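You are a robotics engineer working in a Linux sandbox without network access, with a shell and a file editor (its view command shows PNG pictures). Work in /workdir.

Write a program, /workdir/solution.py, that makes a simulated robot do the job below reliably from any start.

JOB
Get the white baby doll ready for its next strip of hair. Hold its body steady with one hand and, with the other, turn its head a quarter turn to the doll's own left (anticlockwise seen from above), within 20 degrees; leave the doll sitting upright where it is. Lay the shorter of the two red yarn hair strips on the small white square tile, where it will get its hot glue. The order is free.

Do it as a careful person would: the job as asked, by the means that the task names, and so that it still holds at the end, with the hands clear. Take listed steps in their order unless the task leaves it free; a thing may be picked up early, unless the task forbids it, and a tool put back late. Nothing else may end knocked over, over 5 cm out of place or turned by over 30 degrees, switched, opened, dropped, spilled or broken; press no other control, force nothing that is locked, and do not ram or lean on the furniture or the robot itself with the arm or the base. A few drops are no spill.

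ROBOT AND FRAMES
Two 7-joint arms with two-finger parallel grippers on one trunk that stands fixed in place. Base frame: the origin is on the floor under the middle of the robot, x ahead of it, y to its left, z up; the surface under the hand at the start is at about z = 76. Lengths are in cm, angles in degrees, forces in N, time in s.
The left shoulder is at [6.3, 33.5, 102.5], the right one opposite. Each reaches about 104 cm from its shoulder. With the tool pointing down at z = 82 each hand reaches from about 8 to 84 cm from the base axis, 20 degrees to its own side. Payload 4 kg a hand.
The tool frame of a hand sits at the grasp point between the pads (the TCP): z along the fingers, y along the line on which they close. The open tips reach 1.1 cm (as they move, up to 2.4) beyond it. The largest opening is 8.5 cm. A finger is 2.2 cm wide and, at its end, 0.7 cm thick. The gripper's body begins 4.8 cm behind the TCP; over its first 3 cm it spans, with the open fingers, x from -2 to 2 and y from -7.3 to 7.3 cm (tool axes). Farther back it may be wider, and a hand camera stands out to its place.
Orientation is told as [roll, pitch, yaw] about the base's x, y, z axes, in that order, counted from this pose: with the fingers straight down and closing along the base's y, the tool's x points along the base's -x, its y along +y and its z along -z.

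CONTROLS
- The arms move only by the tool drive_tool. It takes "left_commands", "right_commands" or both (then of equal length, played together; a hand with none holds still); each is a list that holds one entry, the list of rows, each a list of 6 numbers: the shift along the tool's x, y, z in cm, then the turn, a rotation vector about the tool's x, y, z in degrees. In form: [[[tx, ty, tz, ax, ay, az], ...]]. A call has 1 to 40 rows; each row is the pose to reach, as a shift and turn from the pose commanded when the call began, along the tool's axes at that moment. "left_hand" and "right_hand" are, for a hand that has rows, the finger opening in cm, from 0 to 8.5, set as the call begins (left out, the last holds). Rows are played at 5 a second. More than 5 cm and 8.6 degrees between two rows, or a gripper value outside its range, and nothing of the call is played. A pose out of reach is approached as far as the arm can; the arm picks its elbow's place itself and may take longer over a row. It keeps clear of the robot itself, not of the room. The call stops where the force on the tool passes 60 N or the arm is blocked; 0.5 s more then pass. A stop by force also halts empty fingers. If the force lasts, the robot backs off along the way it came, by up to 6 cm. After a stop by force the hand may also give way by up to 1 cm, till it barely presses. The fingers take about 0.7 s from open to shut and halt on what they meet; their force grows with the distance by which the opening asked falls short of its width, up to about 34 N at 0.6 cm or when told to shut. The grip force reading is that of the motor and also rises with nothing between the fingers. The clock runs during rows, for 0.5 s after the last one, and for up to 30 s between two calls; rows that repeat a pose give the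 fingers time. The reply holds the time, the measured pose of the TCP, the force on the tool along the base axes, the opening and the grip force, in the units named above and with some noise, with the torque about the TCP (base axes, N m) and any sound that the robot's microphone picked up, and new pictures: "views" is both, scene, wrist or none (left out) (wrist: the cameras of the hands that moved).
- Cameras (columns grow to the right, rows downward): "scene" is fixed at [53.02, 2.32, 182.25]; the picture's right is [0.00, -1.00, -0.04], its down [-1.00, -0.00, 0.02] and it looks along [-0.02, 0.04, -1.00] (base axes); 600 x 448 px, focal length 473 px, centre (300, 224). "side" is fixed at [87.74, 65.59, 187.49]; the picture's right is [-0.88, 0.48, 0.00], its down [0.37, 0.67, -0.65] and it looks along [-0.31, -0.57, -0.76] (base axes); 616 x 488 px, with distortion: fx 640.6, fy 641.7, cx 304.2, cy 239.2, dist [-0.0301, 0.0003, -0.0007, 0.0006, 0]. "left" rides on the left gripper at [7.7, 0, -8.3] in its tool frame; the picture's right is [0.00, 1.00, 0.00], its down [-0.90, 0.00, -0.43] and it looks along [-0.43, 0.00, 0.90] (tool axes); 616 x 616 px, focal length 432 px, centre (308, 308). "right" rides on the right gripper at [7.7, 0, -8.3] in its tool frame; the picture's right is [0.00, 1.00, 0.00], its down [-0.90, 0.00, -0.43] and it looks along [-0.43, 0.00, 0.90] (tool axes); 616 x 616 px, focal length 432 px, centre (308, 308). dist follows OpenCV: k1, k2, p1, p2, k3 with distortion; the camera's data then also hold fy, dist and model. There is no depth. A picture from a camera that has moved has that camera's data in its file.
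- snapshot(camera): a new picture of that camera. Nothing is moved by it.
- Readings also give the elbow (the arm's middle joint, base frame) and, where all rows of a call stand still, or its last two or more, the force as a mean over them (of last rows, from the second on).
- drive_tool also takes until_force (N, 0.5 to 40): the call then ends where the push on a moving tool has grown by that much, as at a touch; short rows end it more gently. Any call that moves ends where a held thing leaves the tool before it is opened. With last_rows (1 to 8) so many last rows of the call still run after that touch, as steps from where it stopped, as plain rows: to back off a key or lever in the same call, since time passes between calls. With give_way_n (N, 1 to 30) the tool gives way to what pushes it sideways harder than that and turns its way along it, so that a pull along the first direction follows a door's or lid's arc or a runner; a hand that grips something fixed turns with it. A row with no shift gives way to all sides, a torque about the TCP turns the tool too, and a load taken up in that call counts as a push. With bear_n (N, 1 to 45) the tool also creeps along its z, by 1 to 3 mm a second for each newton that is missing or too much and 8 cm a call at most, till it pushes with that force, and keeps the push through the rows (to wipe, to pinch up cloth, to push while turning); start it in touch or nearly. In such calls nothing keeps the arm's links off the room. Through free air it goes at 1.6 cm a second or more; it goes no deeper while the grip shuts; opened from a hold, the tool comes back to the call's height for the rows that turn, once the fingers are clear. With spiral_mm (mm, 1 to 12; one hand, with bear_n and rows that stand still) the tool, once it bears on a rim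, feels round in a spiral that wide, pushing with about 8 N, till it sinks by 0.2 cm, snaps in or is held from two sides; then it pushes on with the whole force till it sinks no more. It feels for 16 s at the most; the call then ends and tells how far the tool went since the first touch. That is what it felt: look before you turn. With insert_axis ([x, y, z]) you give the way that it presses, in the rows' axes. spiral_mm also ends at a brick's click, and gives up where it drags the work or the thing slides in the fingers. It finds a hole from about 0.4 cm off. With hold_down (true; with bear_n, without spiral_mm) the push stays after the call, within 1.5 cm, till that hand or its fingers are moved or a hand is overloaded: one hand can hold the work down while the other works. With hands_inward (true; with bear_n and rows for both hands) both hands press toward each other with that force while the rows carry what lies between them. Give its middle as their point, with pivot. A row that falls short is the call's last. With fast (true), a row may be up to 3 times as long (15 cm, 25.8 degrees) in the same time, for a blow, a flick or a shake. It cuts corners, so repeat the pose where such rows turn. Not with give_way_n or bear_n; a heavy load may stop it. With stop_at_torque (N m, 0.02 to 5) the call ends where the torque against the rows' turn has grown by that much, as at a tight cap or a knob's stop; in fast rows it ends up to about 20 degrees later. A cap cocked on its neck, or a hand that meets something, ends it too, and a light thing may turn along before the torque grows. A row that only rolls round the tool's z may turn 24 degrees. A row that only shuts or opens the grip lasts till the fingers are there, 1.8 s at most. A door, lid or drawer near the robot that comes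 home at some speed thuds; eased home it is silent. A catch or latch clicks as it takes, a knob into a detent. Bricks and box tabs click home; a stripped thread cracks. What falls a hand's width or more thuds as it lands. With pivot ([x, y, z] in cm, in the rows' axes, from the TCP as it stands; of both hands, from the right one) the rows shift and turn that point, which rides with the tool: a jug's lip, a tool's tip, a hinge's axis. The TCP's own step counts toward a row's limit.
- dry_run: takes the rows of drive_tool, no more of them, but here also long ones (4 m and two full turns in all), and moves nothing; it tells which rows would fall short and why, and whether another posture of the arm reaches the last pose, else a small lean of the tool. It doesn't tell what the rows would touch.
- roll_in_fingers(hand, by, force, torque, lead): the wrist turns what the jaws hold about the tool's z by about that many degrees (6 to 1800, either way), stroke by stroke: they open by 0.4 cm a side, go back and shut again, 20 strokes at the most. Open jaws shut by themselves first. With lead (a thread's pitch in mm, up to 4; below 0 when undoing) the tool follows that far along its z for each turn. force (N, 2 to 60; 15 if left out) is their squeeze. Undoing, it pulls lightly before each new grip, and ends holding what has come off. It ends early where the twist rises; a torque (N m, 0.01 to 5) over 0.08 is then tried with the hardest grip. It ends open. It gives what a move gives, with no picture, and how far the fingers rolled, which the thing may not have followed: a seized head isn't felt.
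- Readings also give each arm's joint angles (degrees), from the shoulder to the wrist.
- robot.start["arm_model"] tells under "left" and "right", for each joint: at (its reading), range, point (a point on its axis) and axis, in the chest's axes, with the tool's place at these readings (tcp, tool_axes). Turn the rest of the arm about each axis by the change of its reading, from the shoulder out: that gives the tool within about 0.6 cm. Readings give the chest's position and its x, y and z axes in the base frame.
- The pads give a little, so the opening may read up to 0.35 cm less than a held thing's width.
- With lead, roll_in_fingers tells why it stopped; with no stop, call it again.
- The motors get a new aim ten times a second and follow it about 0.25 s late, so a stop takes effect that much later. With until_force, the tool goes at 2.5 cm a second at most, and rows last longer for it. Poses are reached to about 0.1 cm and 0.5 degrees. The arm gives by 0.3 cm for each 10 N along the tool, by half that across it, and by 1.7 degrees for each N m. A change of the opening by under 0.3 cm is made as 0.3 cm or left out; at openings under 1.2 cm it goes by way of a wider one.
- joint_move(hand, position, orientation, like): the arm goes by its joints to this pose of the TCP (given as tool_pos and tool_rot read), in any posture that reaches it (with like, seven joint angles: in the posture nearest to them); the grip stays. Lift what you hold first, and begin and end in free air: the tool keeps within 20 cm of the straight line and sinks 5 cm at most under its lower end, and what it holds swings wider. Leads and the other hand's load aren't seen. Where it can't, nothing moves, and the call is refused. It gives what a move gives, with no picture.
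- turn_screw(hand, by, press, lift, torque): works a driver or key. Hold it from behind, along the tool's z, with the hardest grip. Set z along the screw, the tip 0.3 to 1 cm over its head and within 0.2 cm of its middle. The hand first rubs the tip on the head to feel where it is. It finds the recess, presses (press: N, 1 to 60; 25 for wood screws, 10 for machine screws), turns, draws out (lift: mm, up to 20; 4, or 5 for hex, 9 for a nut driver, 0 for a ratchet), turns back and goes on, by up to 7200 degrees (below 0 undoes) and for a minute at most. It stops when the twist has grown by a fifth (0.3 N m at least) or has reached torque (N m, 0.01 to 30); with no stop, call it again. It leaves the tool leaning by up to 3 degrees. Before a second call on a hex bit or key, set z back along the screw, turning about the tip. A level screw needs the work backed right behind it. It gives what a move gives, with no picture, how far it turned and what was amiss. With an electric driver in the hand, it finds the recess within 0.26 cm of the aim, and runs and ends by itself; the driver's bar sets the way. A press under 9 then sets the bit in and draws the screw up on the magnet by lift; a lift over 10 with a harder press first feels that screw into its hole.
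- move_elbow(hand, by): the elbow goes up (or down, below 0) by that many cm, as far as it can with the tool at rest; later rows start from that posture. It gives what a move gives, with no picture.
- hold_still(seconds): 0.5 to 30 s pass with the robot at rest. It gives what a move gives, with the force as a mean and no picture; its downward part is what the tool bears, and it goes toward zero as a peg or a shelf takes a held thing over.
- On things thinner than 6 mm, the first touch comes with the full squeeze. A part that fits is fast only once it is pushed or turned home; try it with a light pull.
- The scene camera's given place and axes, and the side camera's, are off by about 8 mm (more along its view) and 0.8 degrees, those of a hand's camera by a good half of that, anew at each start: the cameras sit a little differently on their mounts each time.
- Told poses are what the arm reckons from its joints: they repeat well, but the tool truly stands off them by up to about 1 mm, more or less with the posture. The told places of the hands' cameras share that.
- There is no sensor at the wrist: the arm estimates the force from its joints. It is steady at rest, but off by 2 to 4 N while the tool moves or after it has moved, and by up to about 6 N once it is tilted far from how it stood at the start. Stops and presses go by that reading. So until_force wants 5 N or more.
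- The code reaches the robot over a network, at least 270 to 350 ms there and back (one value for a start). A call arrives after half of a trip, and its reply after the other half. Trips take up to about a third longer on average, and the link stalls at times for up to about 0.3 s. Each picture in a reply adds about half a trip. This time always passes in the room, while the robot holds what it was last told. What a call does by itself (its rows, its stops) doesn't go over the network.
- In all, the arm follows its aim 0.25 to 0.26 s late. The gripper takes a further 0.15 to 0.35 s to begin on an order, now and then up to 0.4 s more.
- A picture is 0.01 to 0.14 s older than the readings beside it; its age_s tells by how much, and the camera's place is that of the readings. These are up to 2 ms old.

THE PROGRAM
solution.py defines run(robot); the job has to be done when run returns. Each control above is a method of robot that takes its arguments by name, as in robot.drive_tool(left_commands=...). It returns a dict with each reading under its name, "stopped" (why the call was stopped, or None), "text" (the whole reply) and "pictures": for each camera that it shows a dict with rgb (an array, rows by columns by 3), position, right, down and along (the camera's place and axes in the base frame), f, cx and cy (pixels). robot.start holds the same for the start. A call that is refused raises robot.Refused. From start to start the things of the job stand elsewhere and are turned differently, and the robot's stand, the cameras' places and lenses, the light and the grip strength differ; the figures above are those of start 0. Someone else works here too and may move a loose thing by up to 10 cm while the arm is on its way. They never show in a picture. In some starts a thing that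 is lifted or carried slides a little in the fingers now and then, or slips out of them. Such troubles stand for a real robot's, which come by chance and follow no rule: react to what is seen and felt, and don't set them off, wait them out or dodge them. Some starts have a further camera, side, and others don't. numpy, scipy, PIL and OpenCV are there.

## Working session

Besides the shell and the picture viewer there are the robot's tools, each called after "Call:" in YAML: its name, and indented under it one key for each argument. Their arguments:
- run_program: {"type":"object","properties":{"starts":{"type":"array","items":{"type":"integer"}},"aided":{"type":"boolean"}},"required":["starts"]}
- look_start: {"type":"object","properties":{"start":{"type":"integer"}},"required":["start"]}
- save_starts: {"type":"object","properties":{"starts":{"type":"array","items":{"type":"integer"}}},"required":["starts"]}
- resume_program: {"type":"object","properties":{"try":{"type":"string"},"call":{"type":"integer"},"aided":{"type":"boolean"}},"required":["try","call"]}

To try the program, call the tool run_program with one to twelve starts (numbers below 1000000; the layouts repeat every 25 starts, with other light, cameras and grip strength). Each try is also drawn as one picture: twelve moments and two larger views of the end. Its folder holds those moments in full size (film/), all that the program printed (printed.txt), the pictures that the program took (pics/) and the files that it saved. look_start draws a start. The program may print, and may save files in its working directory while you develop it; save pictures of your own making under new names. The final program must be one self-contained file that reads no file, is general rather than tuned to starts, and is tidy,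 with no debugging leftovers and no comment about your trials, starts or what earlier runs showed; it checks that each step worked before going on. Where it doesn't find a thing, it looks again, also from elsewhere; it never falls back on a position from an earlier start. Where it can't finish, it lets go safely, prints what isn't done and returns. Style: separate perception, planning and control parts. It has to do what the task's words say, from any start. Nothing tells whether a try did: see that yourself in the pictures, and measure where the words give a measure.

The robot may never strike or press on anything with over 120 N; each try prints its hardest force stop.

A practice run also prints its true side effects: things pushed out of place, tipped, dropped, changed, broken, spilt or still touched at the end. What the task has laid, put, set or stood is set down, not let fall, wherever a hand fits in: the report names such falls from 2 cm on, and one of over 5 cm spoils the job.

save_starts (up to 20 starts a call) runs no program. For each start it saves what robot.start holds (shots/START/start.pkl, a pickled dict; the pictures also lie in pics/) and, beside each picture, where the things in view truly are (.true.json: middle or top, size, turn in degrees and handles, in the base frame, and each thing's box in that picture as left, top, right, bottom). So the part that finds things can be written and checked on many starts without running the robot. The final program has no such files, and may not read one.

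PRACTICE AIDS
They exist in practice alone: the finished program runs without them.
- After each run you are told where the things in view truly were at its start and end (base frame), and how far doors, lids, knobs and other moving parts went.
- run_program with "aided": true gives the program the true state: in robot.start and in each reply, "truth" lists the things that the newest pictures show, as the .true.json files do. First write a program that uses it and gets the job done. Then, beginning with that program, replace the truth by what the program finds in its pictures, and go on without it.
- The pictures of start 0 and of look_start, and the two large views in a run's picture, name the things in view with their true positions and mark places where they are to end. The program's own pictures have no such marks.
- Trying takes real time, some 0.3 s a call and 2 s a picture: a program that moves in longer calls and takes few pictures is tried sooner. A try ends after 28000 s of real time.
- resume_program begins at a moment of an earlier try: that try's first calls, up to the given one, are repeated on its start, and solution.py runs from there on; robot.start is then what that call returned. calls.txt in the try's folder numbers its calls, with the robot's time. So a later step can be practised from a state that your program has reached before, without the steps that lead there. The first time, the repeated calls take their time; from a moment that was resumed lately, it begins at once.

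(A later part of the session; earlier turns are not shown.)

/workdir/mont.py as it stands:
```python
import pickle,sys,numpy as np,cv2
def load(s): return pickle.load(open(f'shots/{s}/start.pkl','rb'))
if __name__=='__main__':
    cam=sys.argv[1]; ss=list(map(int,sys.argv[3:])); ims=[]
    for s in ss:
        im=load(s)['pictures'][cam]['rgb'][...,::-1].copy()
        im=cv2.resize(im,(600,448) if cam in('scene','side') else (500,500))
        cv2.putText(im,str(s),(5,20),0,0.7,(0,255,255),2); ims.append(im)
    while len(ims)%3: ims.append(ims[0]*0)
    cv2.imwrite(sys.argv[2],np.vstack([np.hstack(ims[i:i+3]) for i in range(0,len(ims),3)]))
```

View /workdir/v/a.png

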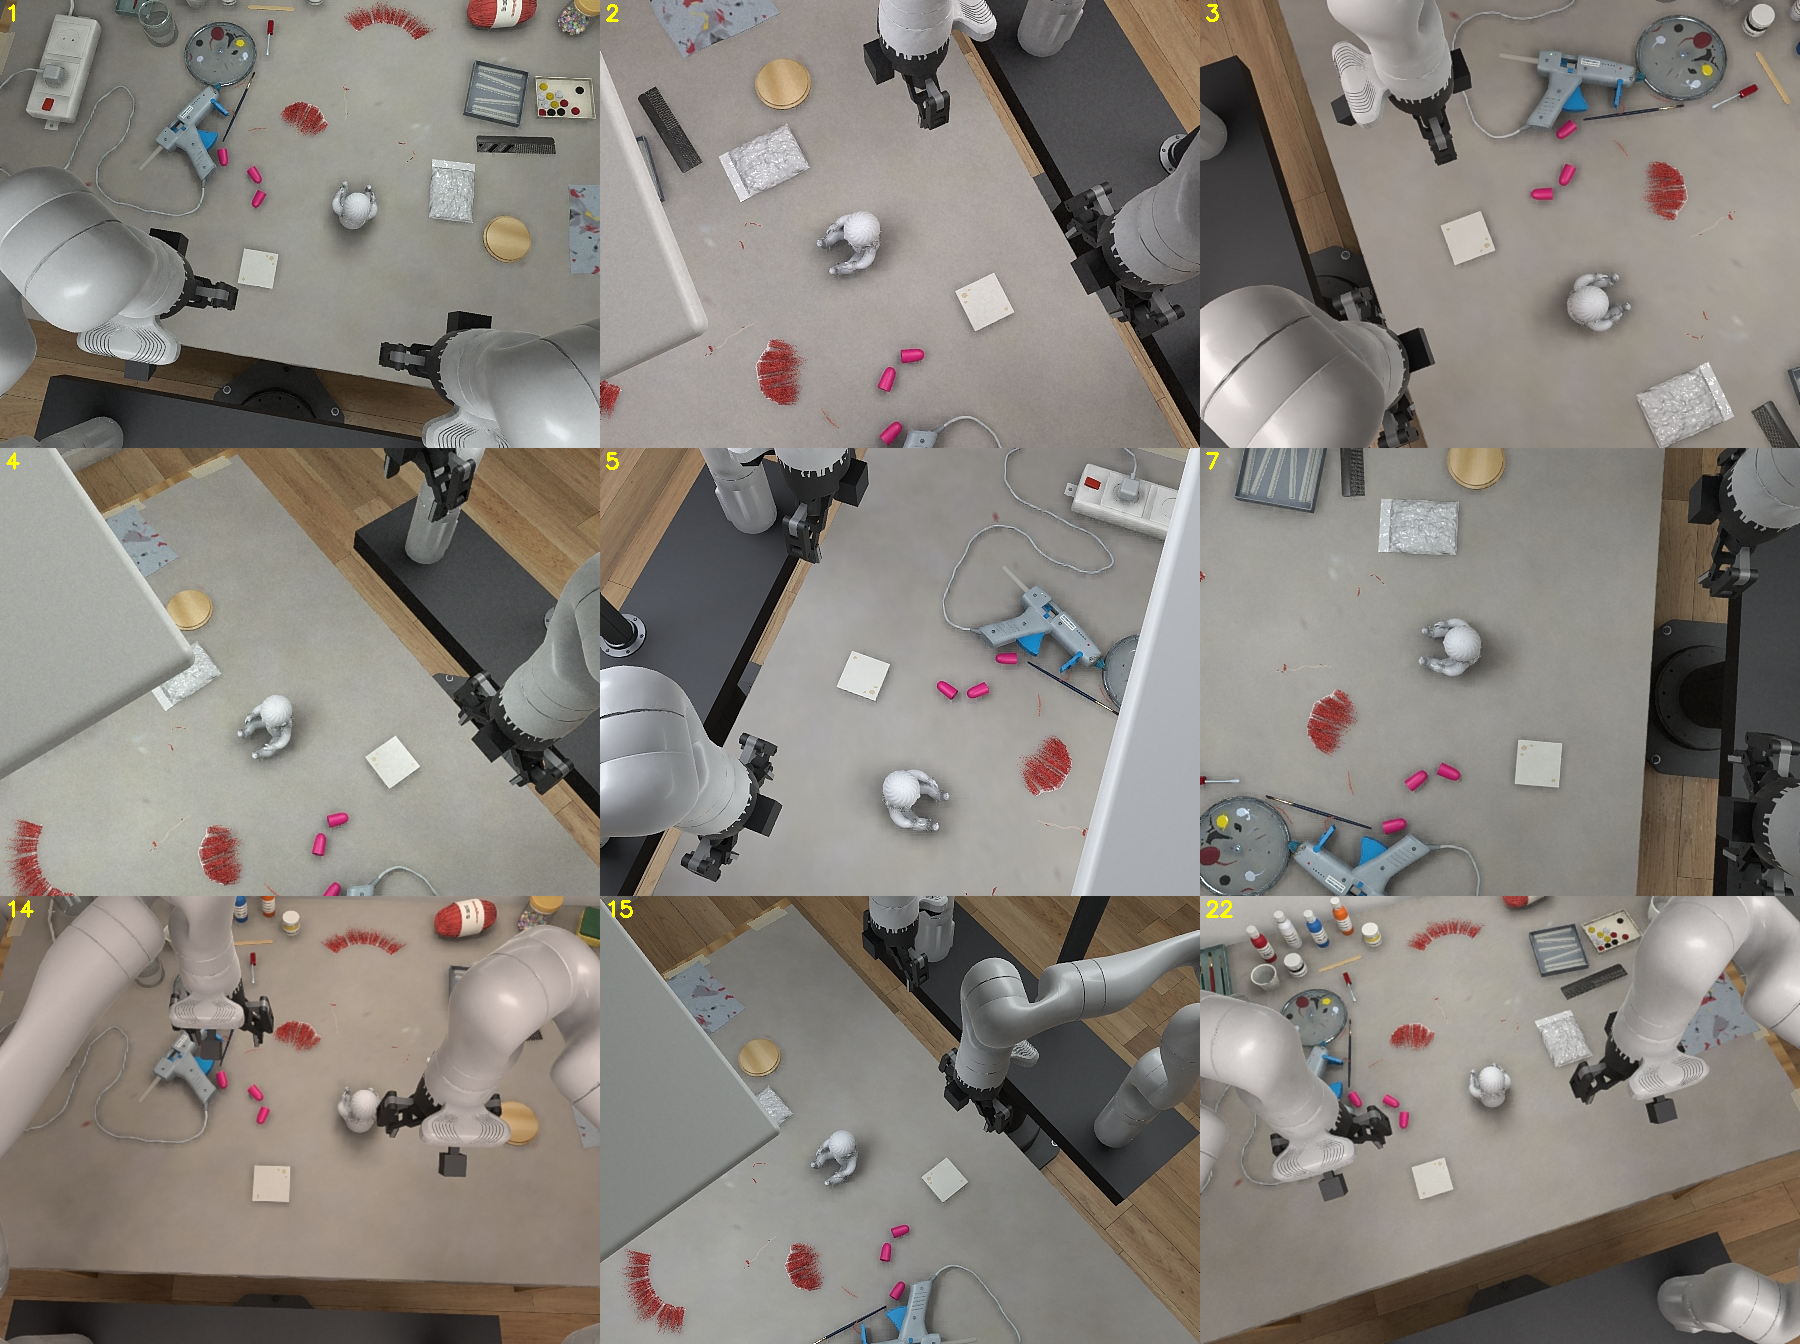

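View /workdir/v/b.png

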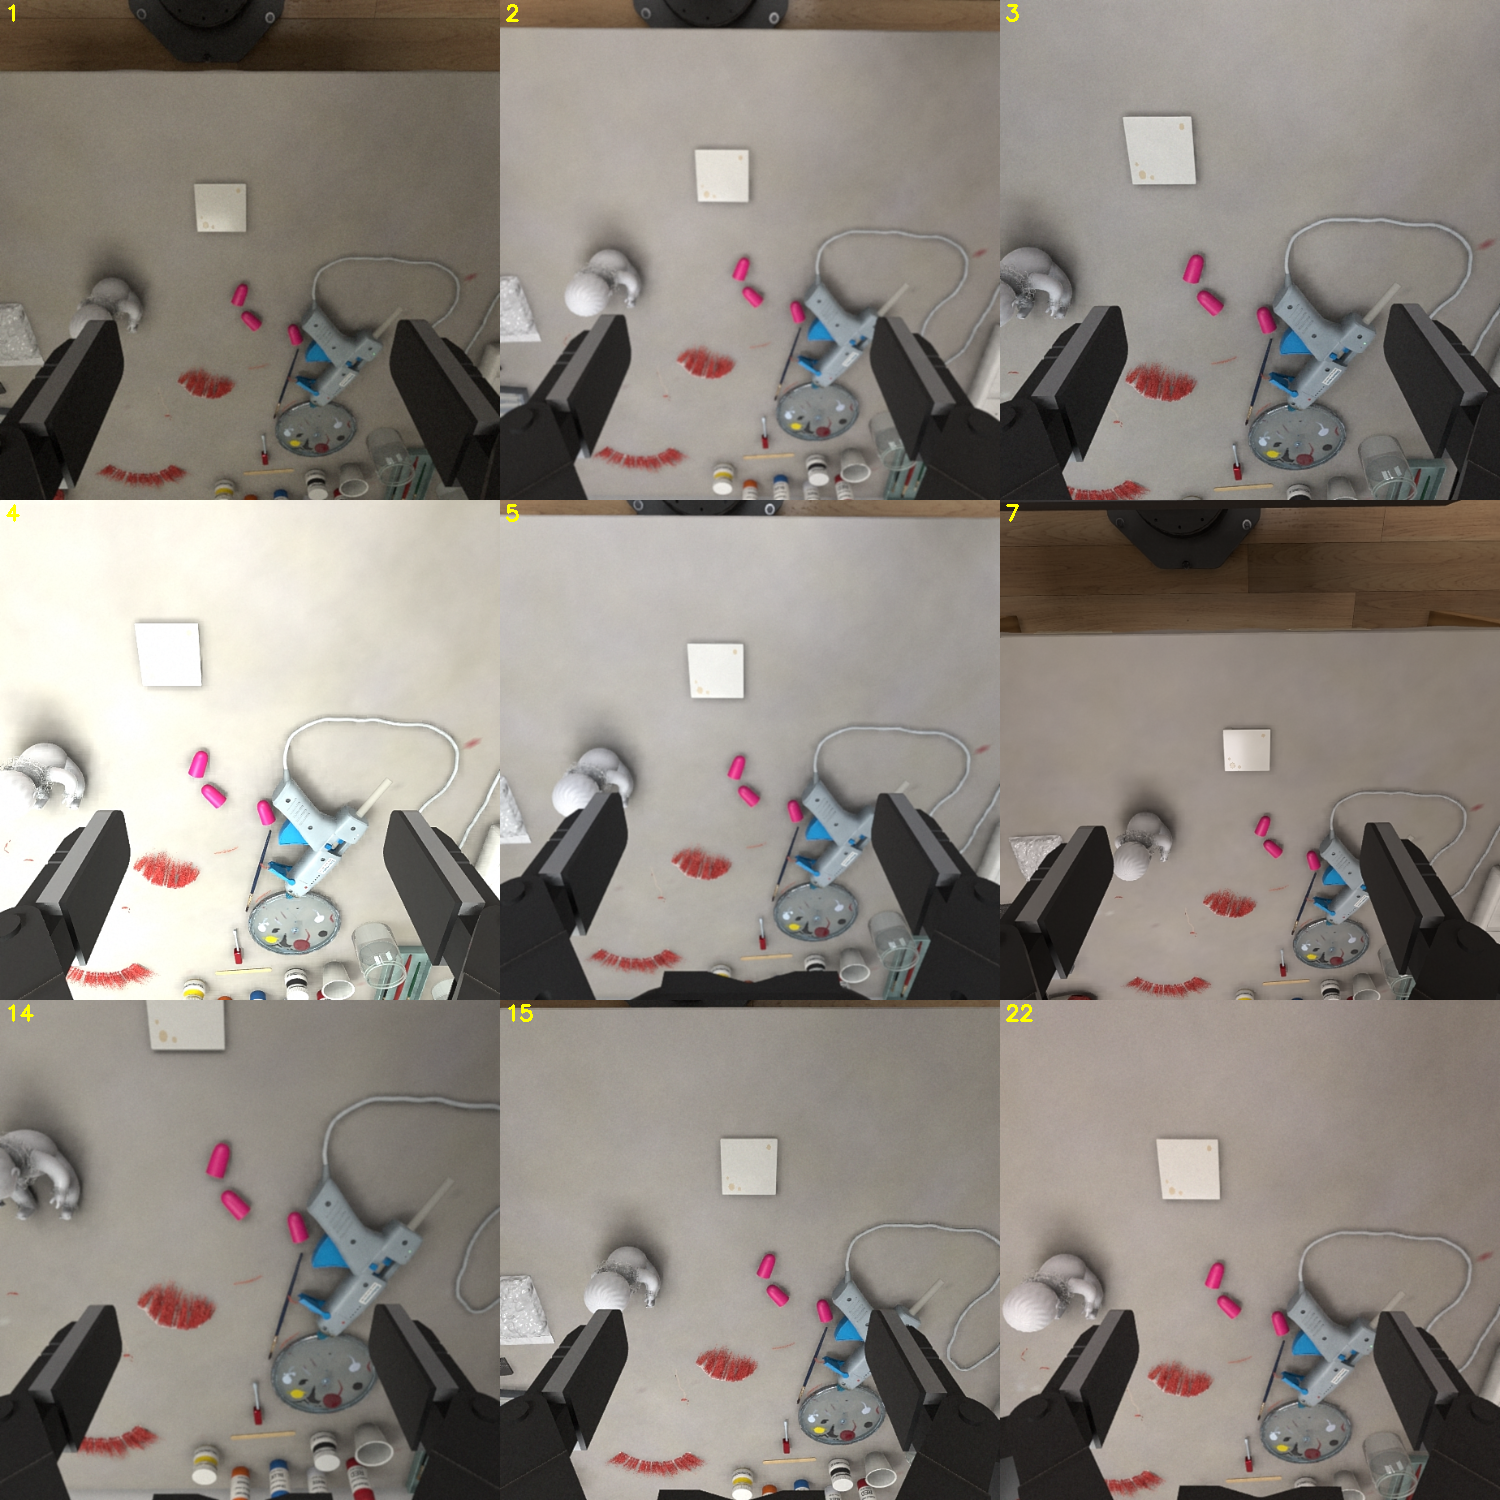

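```bash
cd /workdir; python3 mont.py side v/a.png 1 2 3 4 5 7 14 15 22; python3 - <<'E'
from mont import *
ims=[]
for s,box in [(0,(240,0,560,240)),(2,None)]:
    if box is None: continue
    im=load(s)['pictures']['side']['rgb'][box[1]:box[3],box[0]:box[2],::-1]
    cv2.imwrite('v/b.png',cv2.resize(im,None,fx=4,fy=4,interpolation=cv2.INTER_CUBIC))
E
```

```text
(no output)
```

View /workdir/v/a.png

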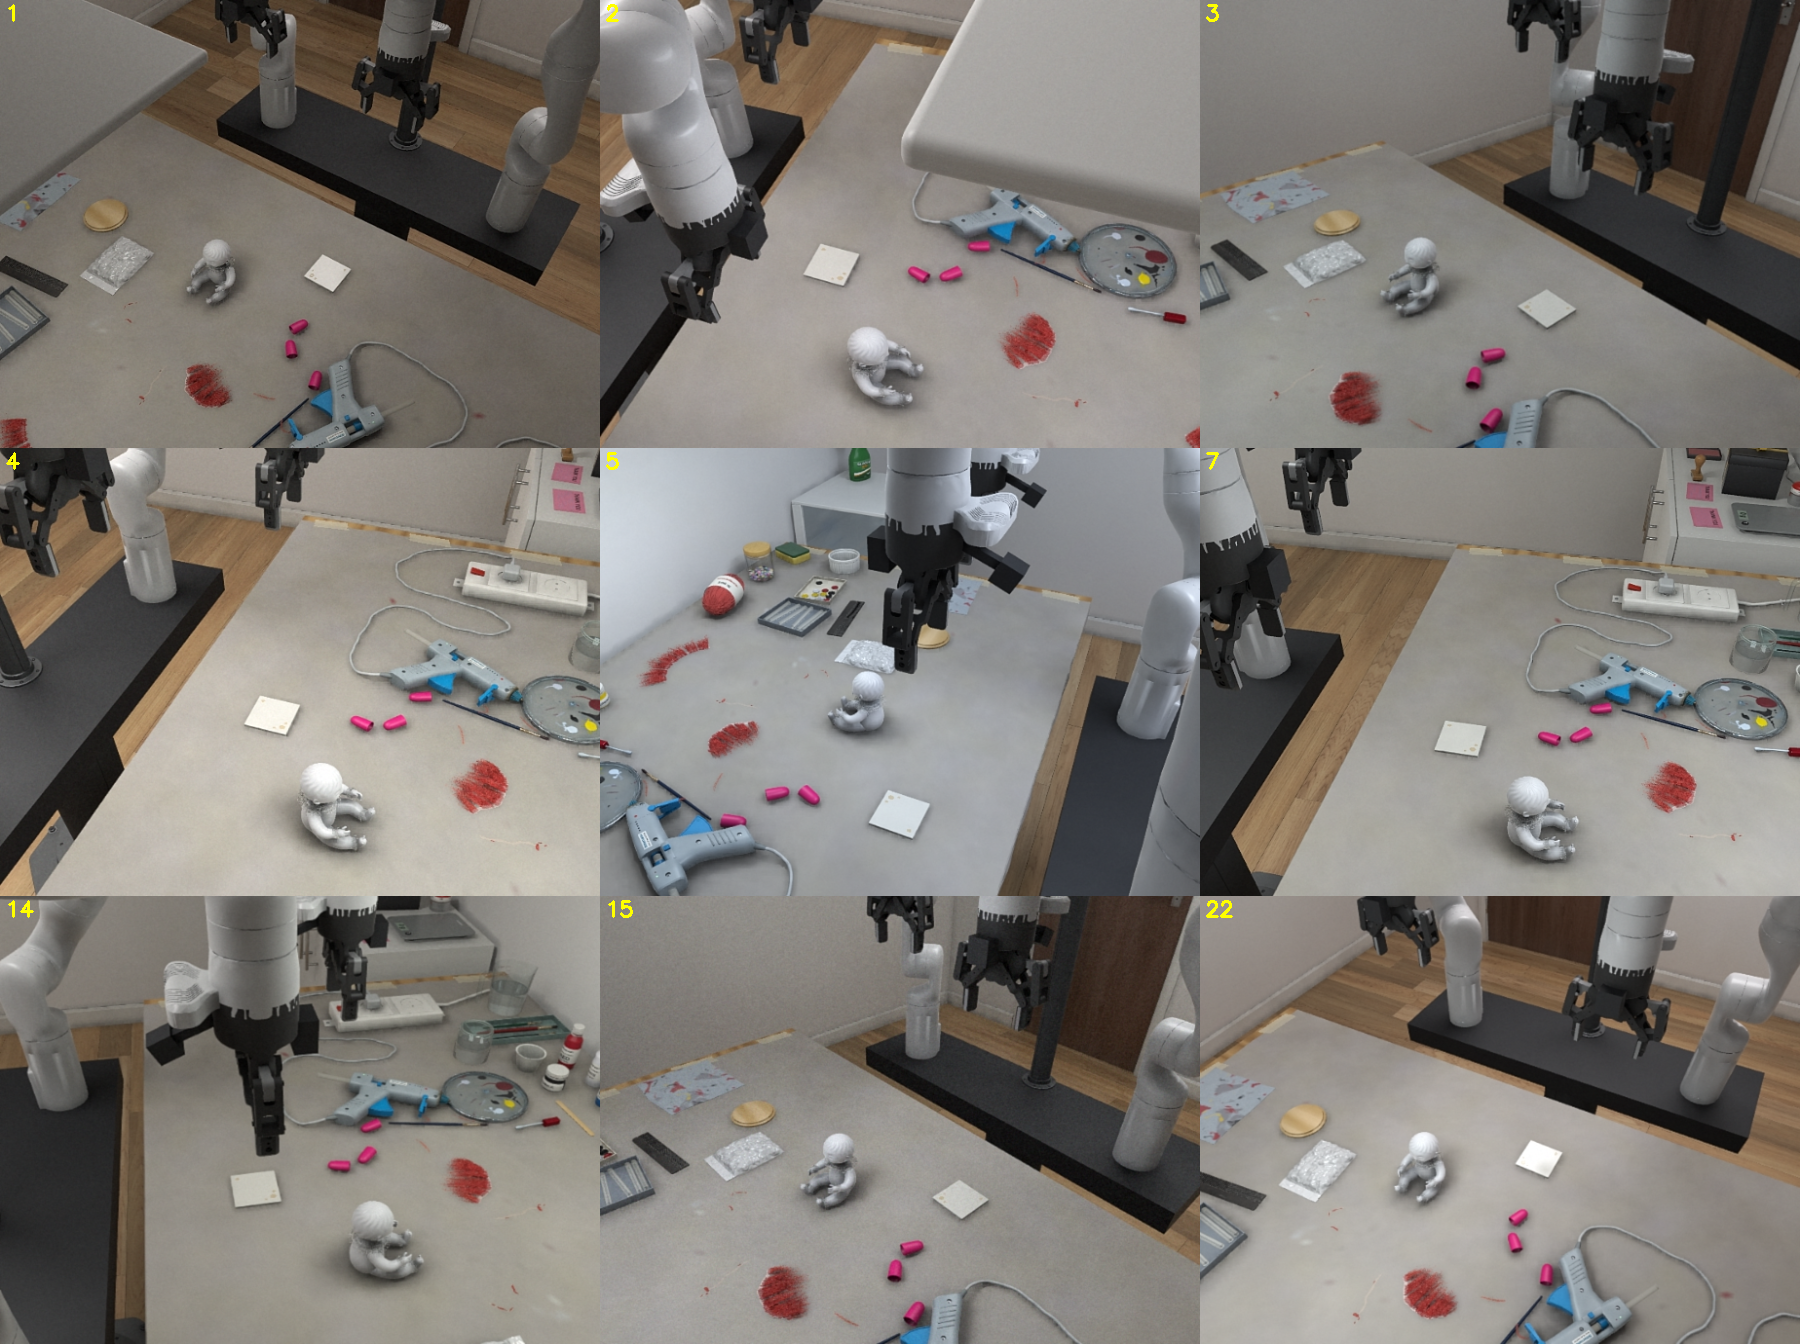

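View /workdir/v/b.png

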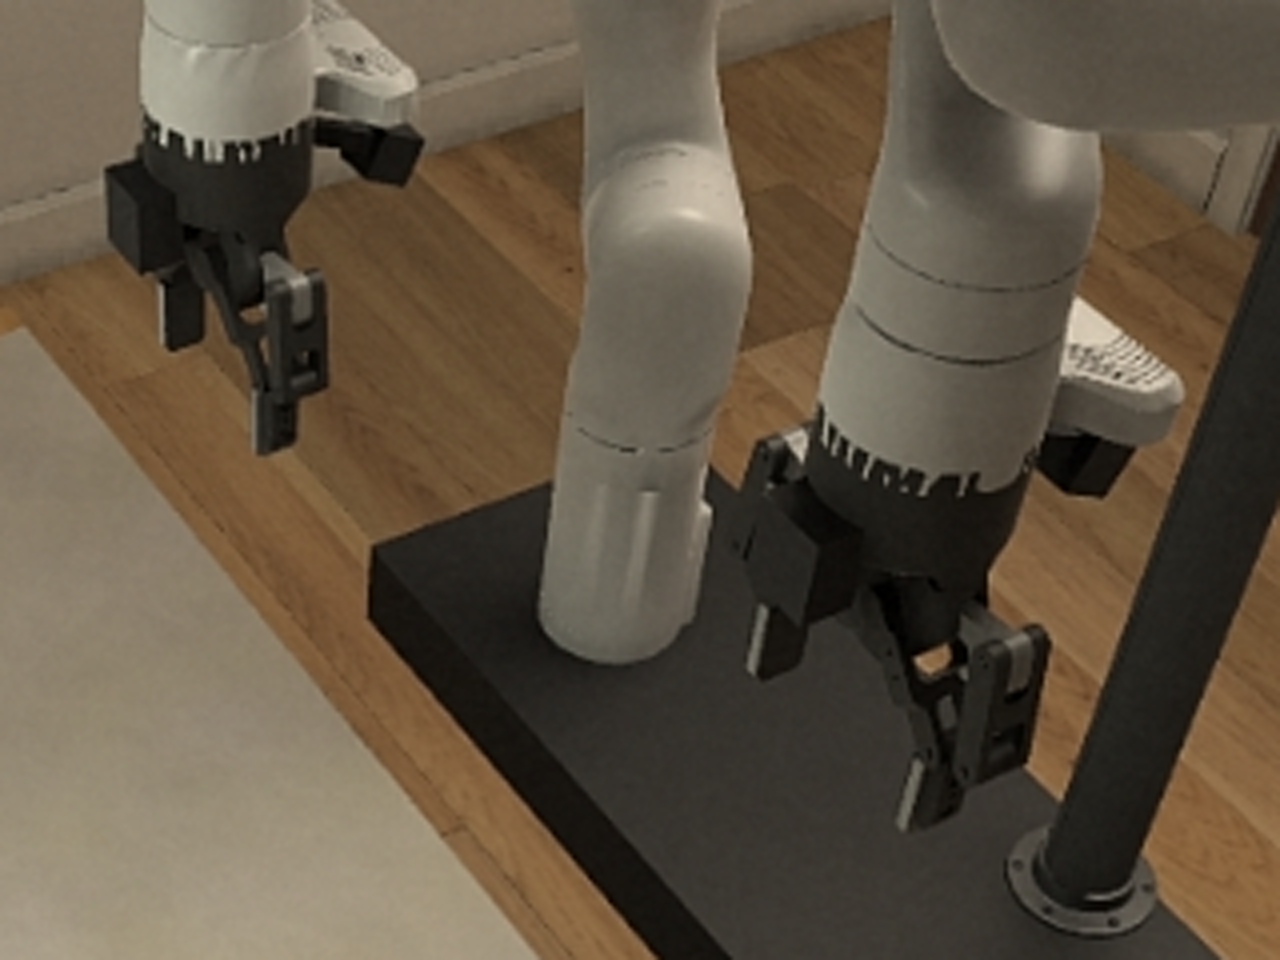

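```bash
cd /workdir; python3 - <<'E'
from mont import *
doll={0:(59,-10),1:(59,-10),2:(54,-10),4:(59,-15),15:(59,0),5:(54,-10)}
def ray(s,cam,u,v,scaled=True):
    p=load(s)['pictures'][cam]; h,w=p['rgb'].shape[:2]
    if scaled: u*=w/600; v*=h/448
    d=p['right']*(u-p['cx'])/p['f']+p['down']*(v-p['cy'])/p['f']+p['along']
    o=p['position']-np.array([*doll[s],0]); return o,d/np.linalg.norm(d)
def tri(rs):
    A=sum(np.eye(3)-np.outer(d,d) for o,d in rs); b=sum((np.eye(3)-np.outer(d,d))@o for o,d in rs)
    x=np.linalg.solve(A,b); return x,[np.linalg.norm(np.cross(x-o,d)) for o,d in rs]
print(tri([ray(0,'side',164,38,False),ray(1,'side',207,57),ray(2,'scene',105,333),ray(4,'scene',198,210),ray(15,'scene',180,235)]))
for s in range(0,40,3):
    p=load(s)['pictures']; print(s,[(c,p[c]['rgb'].shape,p[c]['f'],p[c].get('dist')) for c in p])
E
```

```text
(array([ 12.40911984,  17.00483103, 150.22589484]), [np.float64(0.7089451440020942), np.float64(0.6242476415148434), np.float64(0.1625038579375383), np.float64(0.5974682895347767), np.float64(0.6478647084006517)])
0 [('scene', (448, 600, 3), 472.9, None), ('right', (616, 616, 3), 432.2, None), ('left', (616, 616, 3), 432.2, None), ('side', (488, 616, 3), 640.6, array([-0.0301,  0.0003, -0.0007,  0.0006,  0.    ]))]
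3 [('scene', (448, 600, 3), 615.4, None), ('right', (616, 616, 3), 432.2, None), ('left', (616, 616, 3), 432.2, None), ('side', (488, 616, 3), 539.3, array([-0.0301,  0.0003, -0.0007,  0.0006,  0.    ]))]
6 [('scene', (448, 600, 3), 596.7, None), ('right', (616, 616, 3), 432.2, None), ('left', (616, 616, 3), 432.2, None), ('side', (488, 616, 3), 640.6, array([-0.0301,  0.0003, -0.0007,  0.0006,  0.    ]))]
9 [('scene', (448, 600, 3), 615.4, None), ('right', (616, 616, 3), 432.2, None), ('left', (616, 616, 3), 432.2, None), ('side', (488, 616, 3), 566.3, array([-0.0301,  0.0003, -0.0007,  0.0006,  0.    ]))]
12 [('scene', (448, 600, 3), 615.4, None), ('right', (616, 616, 3), 432.2, None), ('left', (616, 616, 3), 432.2, None), ('side', (488, 616, 3), 640.6, array([-0.0301,  0.0003, -0.0007,  0.0006,  0.    ]))]
15 [('scene', (448, 600, 3), 615.4, None), ('right', (616, 616, 3), 432.2, None), ('left', (616, 616, 3), 432.2, None), ('side', (488, 616, 3), 506.2, array([-0.0301,  0.0003, -0.0007,  0.0006,  0.    ]))]
18 [('scene', (448, 600, 3), 391.6, None), ('right', (616, 616, 3), 432.2, None), ('left', (616, 616, 3), 432.2, None), ('side', (488, 616, 3), 640.6, array([-0.0301,  0.0003, -0.0007,  0.0006,  0.    ]))]
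21 [('scene', (448, 600, 3), 512.2, None), ('right', (616, 616, 3), 432.2, None), ('left', (616, 616, 3), 432.2, None), ('side', (488, 616, 3), 640.6, array([-0.0301,  0.0003, -0.0007,  0.0006,  0.    ]))]
24 [('scene', (448, 600, 3), 450.0, None), ('right', (616, 616, 3), 432.2, None), ('left', (616, 616, 3), 432.2, None), ('side', (488, 616, 3), 550.7, array([-0.0301,  0.0003, -0.0007,  0.0006,  0.    ]))]
27 [('scene', (448, 600, 3), 417.3, None), ('right', (616, 616, 3), 432.2, None), ('left', (616, 616, 3), 432.2, None), ('side', (488, 616, 3), 640.6, array([-0.0301,  0.0003, -0.0007,  0.0006,  0.    ]))]
30 [('scene', (448, 600, 3), 615.4, None), ('right', (616, 616, 3), 432.2, None), ('left', (616, 616, 3), 432.2, None), ('side', (488, 616, 3), 542.7, array([-0.0301,  0.0003, -0.0007,  0.0006,  0.    ]))]
33 [('scene', (448, 600, 3), 449.8, None), ('right', (616, 616, 3), 432.2, None), ('left', (616, 616, 3), 432.2, None), ('side', (488, 616, 3), 526.3, array([-0.0301,  0.0003, -0.0007,  0.0006,  0.    ]))]
36 [('scene', (448, 600, 3), 601.3, None), ('right', (616, 616, 3), 432.2, None), ('left', (616, 616, 3), 432.2, None), ('side', (488, 616, 3), 590.2, array([-0.0301,  0.0003, -0.0007,  0.0006,  0.    ]))]
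39 [('scene', (448, 600, 3), 473.4, None), ('right', (616, 616, 3), 432.2, None), ('left', (616, 616, 3), 432.2, None), ('side', (488, 616, 3), 640.6, array([-0.0301,  0.0003, -0.0007,  0.0006,  0.    ]))]
```

```bash
cd /workdir; cat > lib0.py <<'E'
import numpy as np, cv2, pickle
from scipy.spatial.transform import Rotation as Rot
R0=np.diag([-1.,1.,-1.])
def rpy(r): return Rot.from_euler('xyz',r,degrees=True).as_matrix()@R0
def to_rpy(R): return Rot.from_matrix(R@R0.T).as_euler('xyz',degrees=True)
def Rz(a): return Rot.from_euler('z',a,degrees=True).as_matrix()
def Ry(a): return Rot.from_euler('y',a,degrees=True).as_matrix()
def aim(heading,lean,roll=0):
    "fingers lean from straight down toward heading; roll about tool z"
    return Rz(heading)@Ry(-lean)@R0@Rz(roll)
class Bot:
    def __init__(s,robot): s.r=robot; s.last=dict(robot.start); s.n=0
    def pose(s,h): return np.array(s.last[h+'_tool_pos'],float),rpy(s.last[h+'_tool_rot'])
    def upd(s,r):
        s.last.update(r); return r
    def rows(s,h,wps,step=4.,turn=8.):
        p0,Q0=s.pose(h); p,Q=p0,Q0; out=[]
        for p1,Q1 in wps:
            p1=np.array(p1,float); rv=Rot.from_matrix(Q.T@Q1).as_rotvec()
            n=max(1,int(np.ceil(max(np.linalg.norm(p1-p)/step,np.degrees(np.linalg.norm(rv))/turn))))
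            for i in range(1,n+1):
                pi=p+(p1-p)*i/n; Qi=Q@Rot.from_rotvec(rv*i/n).as_matrix()
                out.append([*map(float,Q0.T@(pi-p0)),*map(float,Rot.from_matrix(Q0.T@Qi).as_rotvec(degrees=True))])
            p,Q=p1,Q1
        return out
    def go(s,h,p,Q=None,step=4.,turn=8.,grip=None,hold=0,**k):
        if Q is None: Q=s.pose(h)[1]
        rows=s.rows(h,[(p,Q)],step,turn); rows+= [rows[-1]]*hold
        assert len(rows)<=40,len(rows)
        if grip is not None: k[h+'_hand']=grip
        r=s.upd(s.r.drive_tool(**{h+'_commands':[rows]},**k))
        pe,Qe=s.pose(h)
        print(h,'->',np.round(p,1),'err %.2f %.1f'%(np.linalg.norm(pe-p),np.degrees(Rot.from_matrix(Qe.T@Q).magnitude())),'q',r[h+'_joint angles'],'F',r[h+'_wrist_force'],'gap',r[h+'_finger_gap'],r[h+'_grasp_force'],'t',r['clock'],r['stopped'])
        return r
    def snap(s,cam,name=None):
        r=s.r.snapshot(camera=cam); s.n+=1
        p=r['pictures'][cam]
        pickle.dump(p,open(f'snap_{s.n:02d}_{name or cam}.pkl','wb'))
        return p
E
cat lib0.py > solution.py; cat >> solution.py <<'E'
def run(robot):
    b=Bot(robot)
    T={t['name']:t for t in robot.start['truth']}
    H=np.array(T['doll head']['centre']); S=np.array(T['yarn hair strip']['centre'])
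    r=b.go('right',H+[0,0,14],aim(0,0)); print(r['text']); print(r.keys())
    p=b.snap('right'); print({k:v for k,v in p.items() if k!='rgb'})
    b.go('right',H+[0,0,6],aim(0,0)); b.snap('right')
    b.go('right',H+[0,0,12],aim(0,0))
    b.go('right',H+[0,0,12],aim(0,0,-90)); b.snap('right')
    b.go('right',H+[0,0,12],aim(0,0,-170)); b.snap('right')
    b.go('right',H+[-12,0,6],aim(0,30,180)); b.snap('right')
    b.go('right',H+[-12,0,-1],aim(0,60,180)); b.snap('right'); b.snap('side'); b.snap('scene')
    b.go('right',H+[-12,-10,12],aim(0,30,180))
    b.go('left',S+[0,0,14],aim(0,10)); b.snap('left')
    b.go('left',S+[0,0,5],aim(0,10)); b.snap('left')
E
```

```text
(no output)
```

Call:
run_program:
  starts: [0]
  aided: true

```text
start 0: the program ran to its end; ended at 27 s after 20 calls; force stops 0; side effects: none; picture: runs/003_start0/film.png
truly, at the start (base frame, cm): baby doll middle [58.8, -10.0, 79.5], turned -90.0 degrees; doll head middle [59.0, -10.0, 86.0], turned to -0.0 degrees (shut 0.0, open 90.0); yarn hair strip middle [80.3, 3.7, 76.1], its own corners [[79.2, 9.2, 76.1], [77.0, 0.7, 76.1], [83.5, 1.0, 76.1], [84.0, 6.7, 76.1]], 100% lying open; drip tile middle [45.0, 8.0, 76.3], turned -90.0 degrees; doll right arm middle [60.6, -13.5, 80.5], turned to -0.0 degrees (shut 0.0, open 60.0); doll left arm middle [60.6, -6.5, 80.5], turned to -0.0 degrees (shut 0.0, open 60.0); doll right leg middle [61.9, -12.5, 77.1], turned to -0.0 degrees (shut 0.0, open 80.0); doll left leg middle [61.9, -7.5, 77.1], turned to -0.0 degrees (shut 0.0, open 80.0)
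truly, at the end (base frame, cm): baby doll middle [58.8, -10.0, 79.5], turned -90.0 degrees; doll head middle [59.0, -10.0, 86.0], turned to -0.0 degrees (shut 0.0, open 90.0); yarn hair strip middle [80.3, 3.7, 76.1], its own corners [[79.2, 9.2, 76.1], [77.0, 0.7, 76.1], [83.5, 1.0, 76.1], [84.0, 6.7, 76.1]], 100% lying open; drip tile middle [45.0, 8.0, 76.3], turned -90.0 degrees; yarn end middle [76.2, 14.0, 76.1], its own corners [[75.2, 15.8, 76.1], [76.6, 11.9, 76.1], [76.9, 12.0, 76.1], [76.3, 14.7, 76.1]], 100% lying open; doll right arm middle [60.6, -13.5, 80.5], turned to -0.0 degrees (shut 0.0, open 60.0); doll left arm middle [60.6, -6.5, 80.5], turned to -0.0 degrees (shut 0.0, open 60.0); glue trimming middle [85.6, -4.8, 76.1], its own corners [[81.4, -5.1, 76.1], [81.3, -5.5, 76.1], [89.5, -4.7, 76.1], [88.5, -4.1, 76.1]], 100% lying open; silicone finger cap middle [65.0, 12.3, 76.7], turned -137.0 degrees; round paintbrush middle [81.0, 19.1, 76.3], turned -12.0 degrees; glue trimming middle [90.1, -3.8, 76.1], its own corners [[89.9, -3.5, 76.1], [89.2, -4.0, 76.1], [91.0, -3.9, 76.1], [90.9, -3.6, 76.1]], 100% lying open; yarn end middle [79.1, 20.9, 76.4], its own corners [[78.5, 22.3, 76.1], [78.3, 19.4, 76.9], [79.7, 20.2, 76.4], [79.6, 21.9, 76.1]], 100% lying open; doll right leg middle [61.9, -12.5, 77.1], turned to -0.0 degrees (shut 0.0, open 80.0); doll left leg middle [61.9, -7.5, 77.1], turned to -0.0 degrees (shut 0.0, open 80.0); glue gun stand middle [78.7, 22.5, 77.7], turned to 0.0 degrees (shut 70.0, open 0.0); silicone finger cap middle [68.0, 20.1, 76.7], turned -161.0 degrees
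truly, parts that move: doll head turns from 0 (shut) to 90 (open) degrees: -0 at the start, -0 to -0 on the way, -0 at the end; doll right arm turns from 0 (shut) to 60 (open) degrees: -0 at the start, -0 to -0 on the way, -0 at the end; doll left arm turns from 0 (shut) to 60 (open) degrees: -0 at the start, -0 to -0 on the way, -0 at the end; doll right leg turns from 0 (shut) to 80 (open) degrees: -0 at the start, -0 to -0 on the way, -0 at the end; doll left leg turns from 0 (shut) to 80 (open) degrees: -0 at the start, -0 to -0 on the way, -0 at the end; glue gun trigger turns from 0 (shut) to 17 (open) degrees: -0 at the start, -0 to -0 on the way, -0 at the end; glue gun stand turns from 70 (shut) to 0 (open) degrees: 0 at the start, 0 to 0 on the way, 0 at the end
0.2, -0.4]
left_moment: [-0.04, 0.18, -0.06]
left_finger_gap: 8.53
left_grasp_force: 0.0
left_joint angles: [31.9, 2.8, 0.7, 76.6, 0.0, 100.6, 148.8]
left_elbow: [8.09, 32.39, 144.49]
right_tool_pos: [58.98, -10.1, 100.13]
right_tool_rot: [0.0, 0.0, -0.1]
right_wrist_force: [0.7, 1.7, -2.3]
right_moment: [-0.33, 0.13, 0.08]
right_finger_gap: 8.53
right_grasp_force: 0.0
right_joint angles: [4.7, 45.6, -45.1, 57.3, 30.5, 87.2, 138.5]
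right_elbow: [35.7, -31.31, 132.21]
right joints allow a turn about the tool's z of: [350.0, -40.0]
chest position: [0.01, 0.01, 102.47]
chest axes: [[1.0, 0.0, 0.0], [0.0, 1.0, 0.0], [0.0, 0.0, 1.0]]
dict_keys(['stopped', 'text', 'clock', 'left_tool_pos', 'left_tool_rot', 'left_wrist_force', 'left_moment', 'left_finger_gap', 'left_grasp_force', 'left_joint angles', 'left_elbow', 'right_tool_pos', 'right_tool_rot', 'right_wrist_force', 'right_moment', 'right_finger_gap', 'right_grasp_force', 'right_joint angles', 'right_elbow', "right joints allow a turn about the tool's z of", 'chest position', 'chest axes', 'truth', 'pictures'])
{'position': array([ 51.26,  -9.98, 108.48]), 'right': array([2.5e-03, 1.0e+00, 5.0e-04]), 'down': array([ 0.9023, -0.0025,  0.4312]), 'along': array([ 4.312e-01, -7.000e-04, -9.023e-01]), 'f': 432.2, 'cx': 308.0, 'cy': 308.0, 'age_s': 0.043}
right -> [ 59. -10.  92.] err 0.17 0.1 q [3.6, 49.2, -43.5, 66.8, 32.5, 75.6, 135.5] F [-1.1, 0.7, -1.5] gap 8.53 0.1 t 5.7 None
right -> [ 59. -10.  98.] err 0.10 0.4 q [4.4, 46.3, -44.6, 60.1, 30.7, 84.0, 138.2] F [-0.7, 0.7, -1.8] gap 8.53 0.0 t 7.7 None
right -> [ 59. -10.  98.] err 0.15 31.3 q [-0.6, 75.3, -113.7, 60.3, 88.1, 117.4, 175.4] F [0.7, 1.3, -0.2] gap 8.53 0.1 t 10.8 None
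right -> [ 59. -10.  98.] err 0.22 110.8 q [-0.6, 75.2, -113.6, 60.6, 87.9, 117.4, 175.6] F [1.4, 0.8, -2.9] gap 8.53 0.1 t 12.5 None
right -> [ 47. -10.  92.] err 12.97 122.4 q [-0.5, 75.1, -113.3, 61.5, 88.0, 117.3, 175.3] F [-0.4, 0.8, -0.7] gap 8.53 0.1 t 14.0 None
right -> [ 47. -10.  85.] err 16.97 127.4 q [-0.7, 75.2, -113.1, 62.9, 88.0, 117.2, 175.3] F [0.7, 0.8, -1.6] gap 8.53 0.1 t 15.6 None
right -> [ 47. -20.  98.] err 14.86 120.7 q [-1.2, 75.3, -113.2, 64.4, 87.9, 117.0, 174.9] F [0.9, 0.7, -0.4] gap 8.53 0.0 t 18.2 None
left -> [80.3  3.7 90.1] err 5.59 0.8 q [23.4, 72.4, 5.1, 2.2, -1.5, 96.9, 157.6] F [1.0, -0.2, 1.0] gap 8.53 0.1 t 22.7 None
left -> [80.3  3.7 81.1] err 8.56 0.2 q [23.4, 75.7, 8.4, 2.0, -4.6, 93.1, 157.5] F [0.9, 0.1, 3.2] gap 8.53 0.0 t 25.9 None
```

```bash
cd /workdir; ls -R runs/003_start0; cat runs/003_start0/calls.txt | head -30; cat > show.py <<'E'
import sys,cv2,numpy as np
out=sys.argv[1]; n=int(sys.argv[2]); ims=[cv2.resize(cv2.imread(f),(616,616)) if cv2.imread(f).shape[0]==616 else cv2.copyMakeBorder(cv2.imread(f),0,616-cv2.imread(f).shape[0],0,616-cv2.imread(f).shape[1],cv2.BORDER_CONSTANT) for f in sys.argv[3:]]
for im,f in zip(ims,sys.argv[3:]): cv2.putText(im,f[-34:],(5,18),0,0.5,(0,255,255),1)
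while len(ims)%n: ims.append(ims[0]*0)
cv2.imwrite(out,np.vstack([np.hstack(ims[i:i+n]) for i in range(0,len(ims),n)]))
E
```

```text
runs/003_start0:
calls.txt
film
film.png
pics
printed.txt
snap_01_right.pkl
snap_02_right.pkl
snap_03_right.pkl
snap_04_right.pkl
snap_05_right.pkl
snap_06_right.pkl
snap_07_side.pkl
snap_08_scene.pkl
snap_09_left.pkl
snap_10_left.pkl
solution.py

runs/003_start0/film:
00_0s.png
01_6s.png
02_6s.png
03_11s.png
04_11s.png
05_16s.png
06_16s.png
07_17s.png
08_17s.png
09_23s.png
10_23s.png
11_27s.png

runs/003_start0/pics:
000_left.json
000_left.png
000_right.json
000_right.png
000_scene.json
000_scene.png
000_side.json
000_side.png
002_right.json
002_right.png
005_right.json
005_right.png
009_right.json
009_right.png
011_right.json
011_right.png
013_right.json
013_right.png
015_right.json
015_right.png
017_side.json
017_side.png
018_scene.json
018_scene.png
022_left.json
022_left.png
024_left.json
024_left.png
1 2.9 s drive_tool
2 3.3 s snapshot
3 5.7 s drive_tool
4 6.1 s snapshot
5 7.7 s drive_tool
6 10.8 s drive_tool
7 11.2 s snapshot
8 12.5 s drive_tool
9 12.8 s snapshot
10 14.0 s drive_tool
11 14.4 s snapshot
12 15.6 s drive_tool
13 16.0 s snapshot
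14 16.5 s snapshot
15 17.1 s snapshot
16 18.2 s drive_tool
17 22.7 s drive_tool
18 23.1 s snapshot
19 25.9 s drive_tool
20 26.3 s snapshot
```

View /workdir/runs/003_start0/film.png

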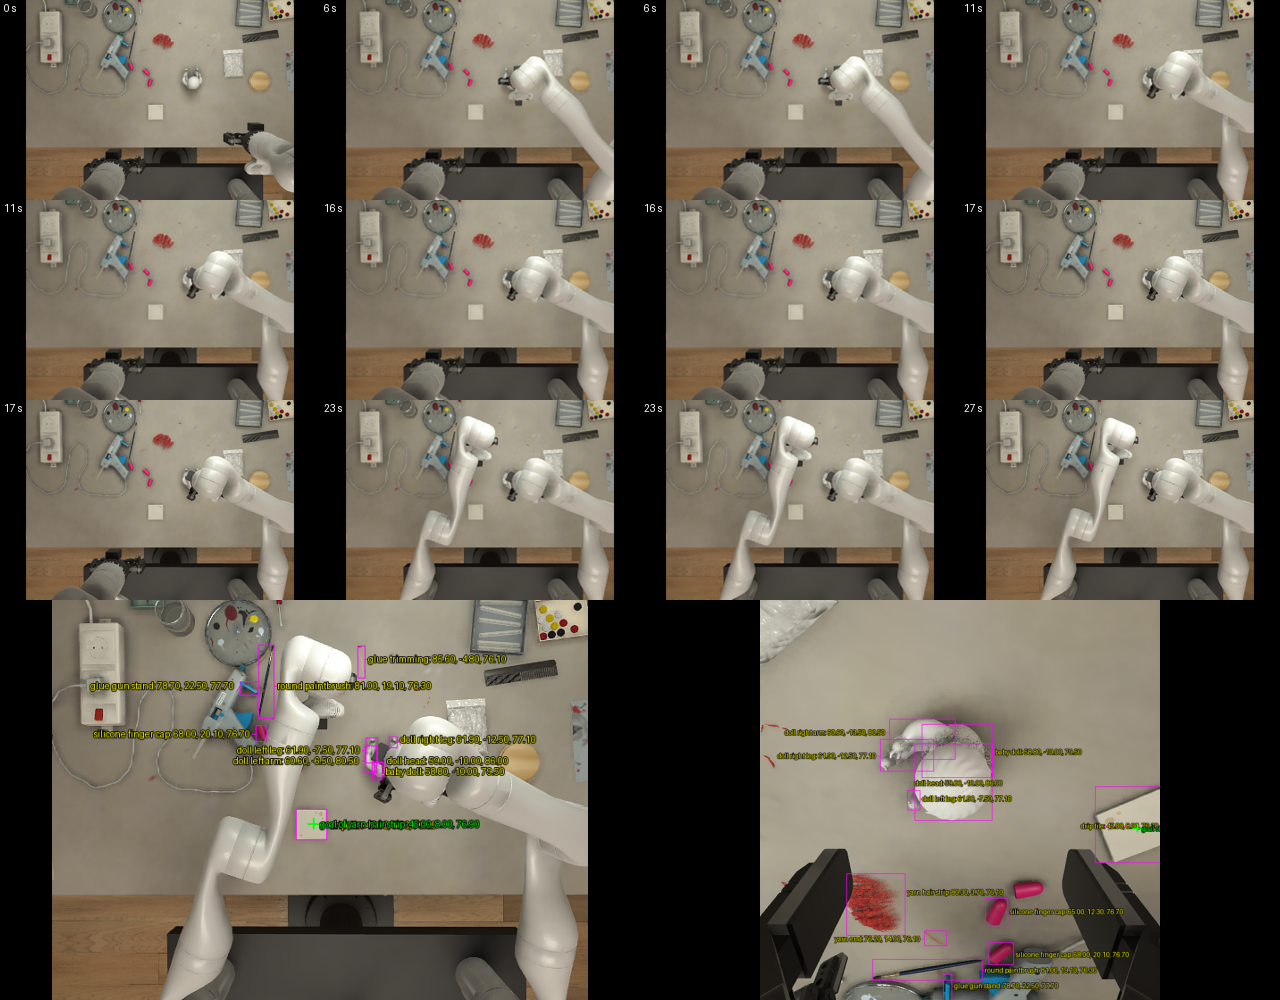

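```bash
cd /workdir; P=runs/003_start0/pics; python3 show.py v/a.png 2 $P/002_right.png $P/005_right.png $P/009_right.png $P/024_left.png
```

```text
(no output)
```

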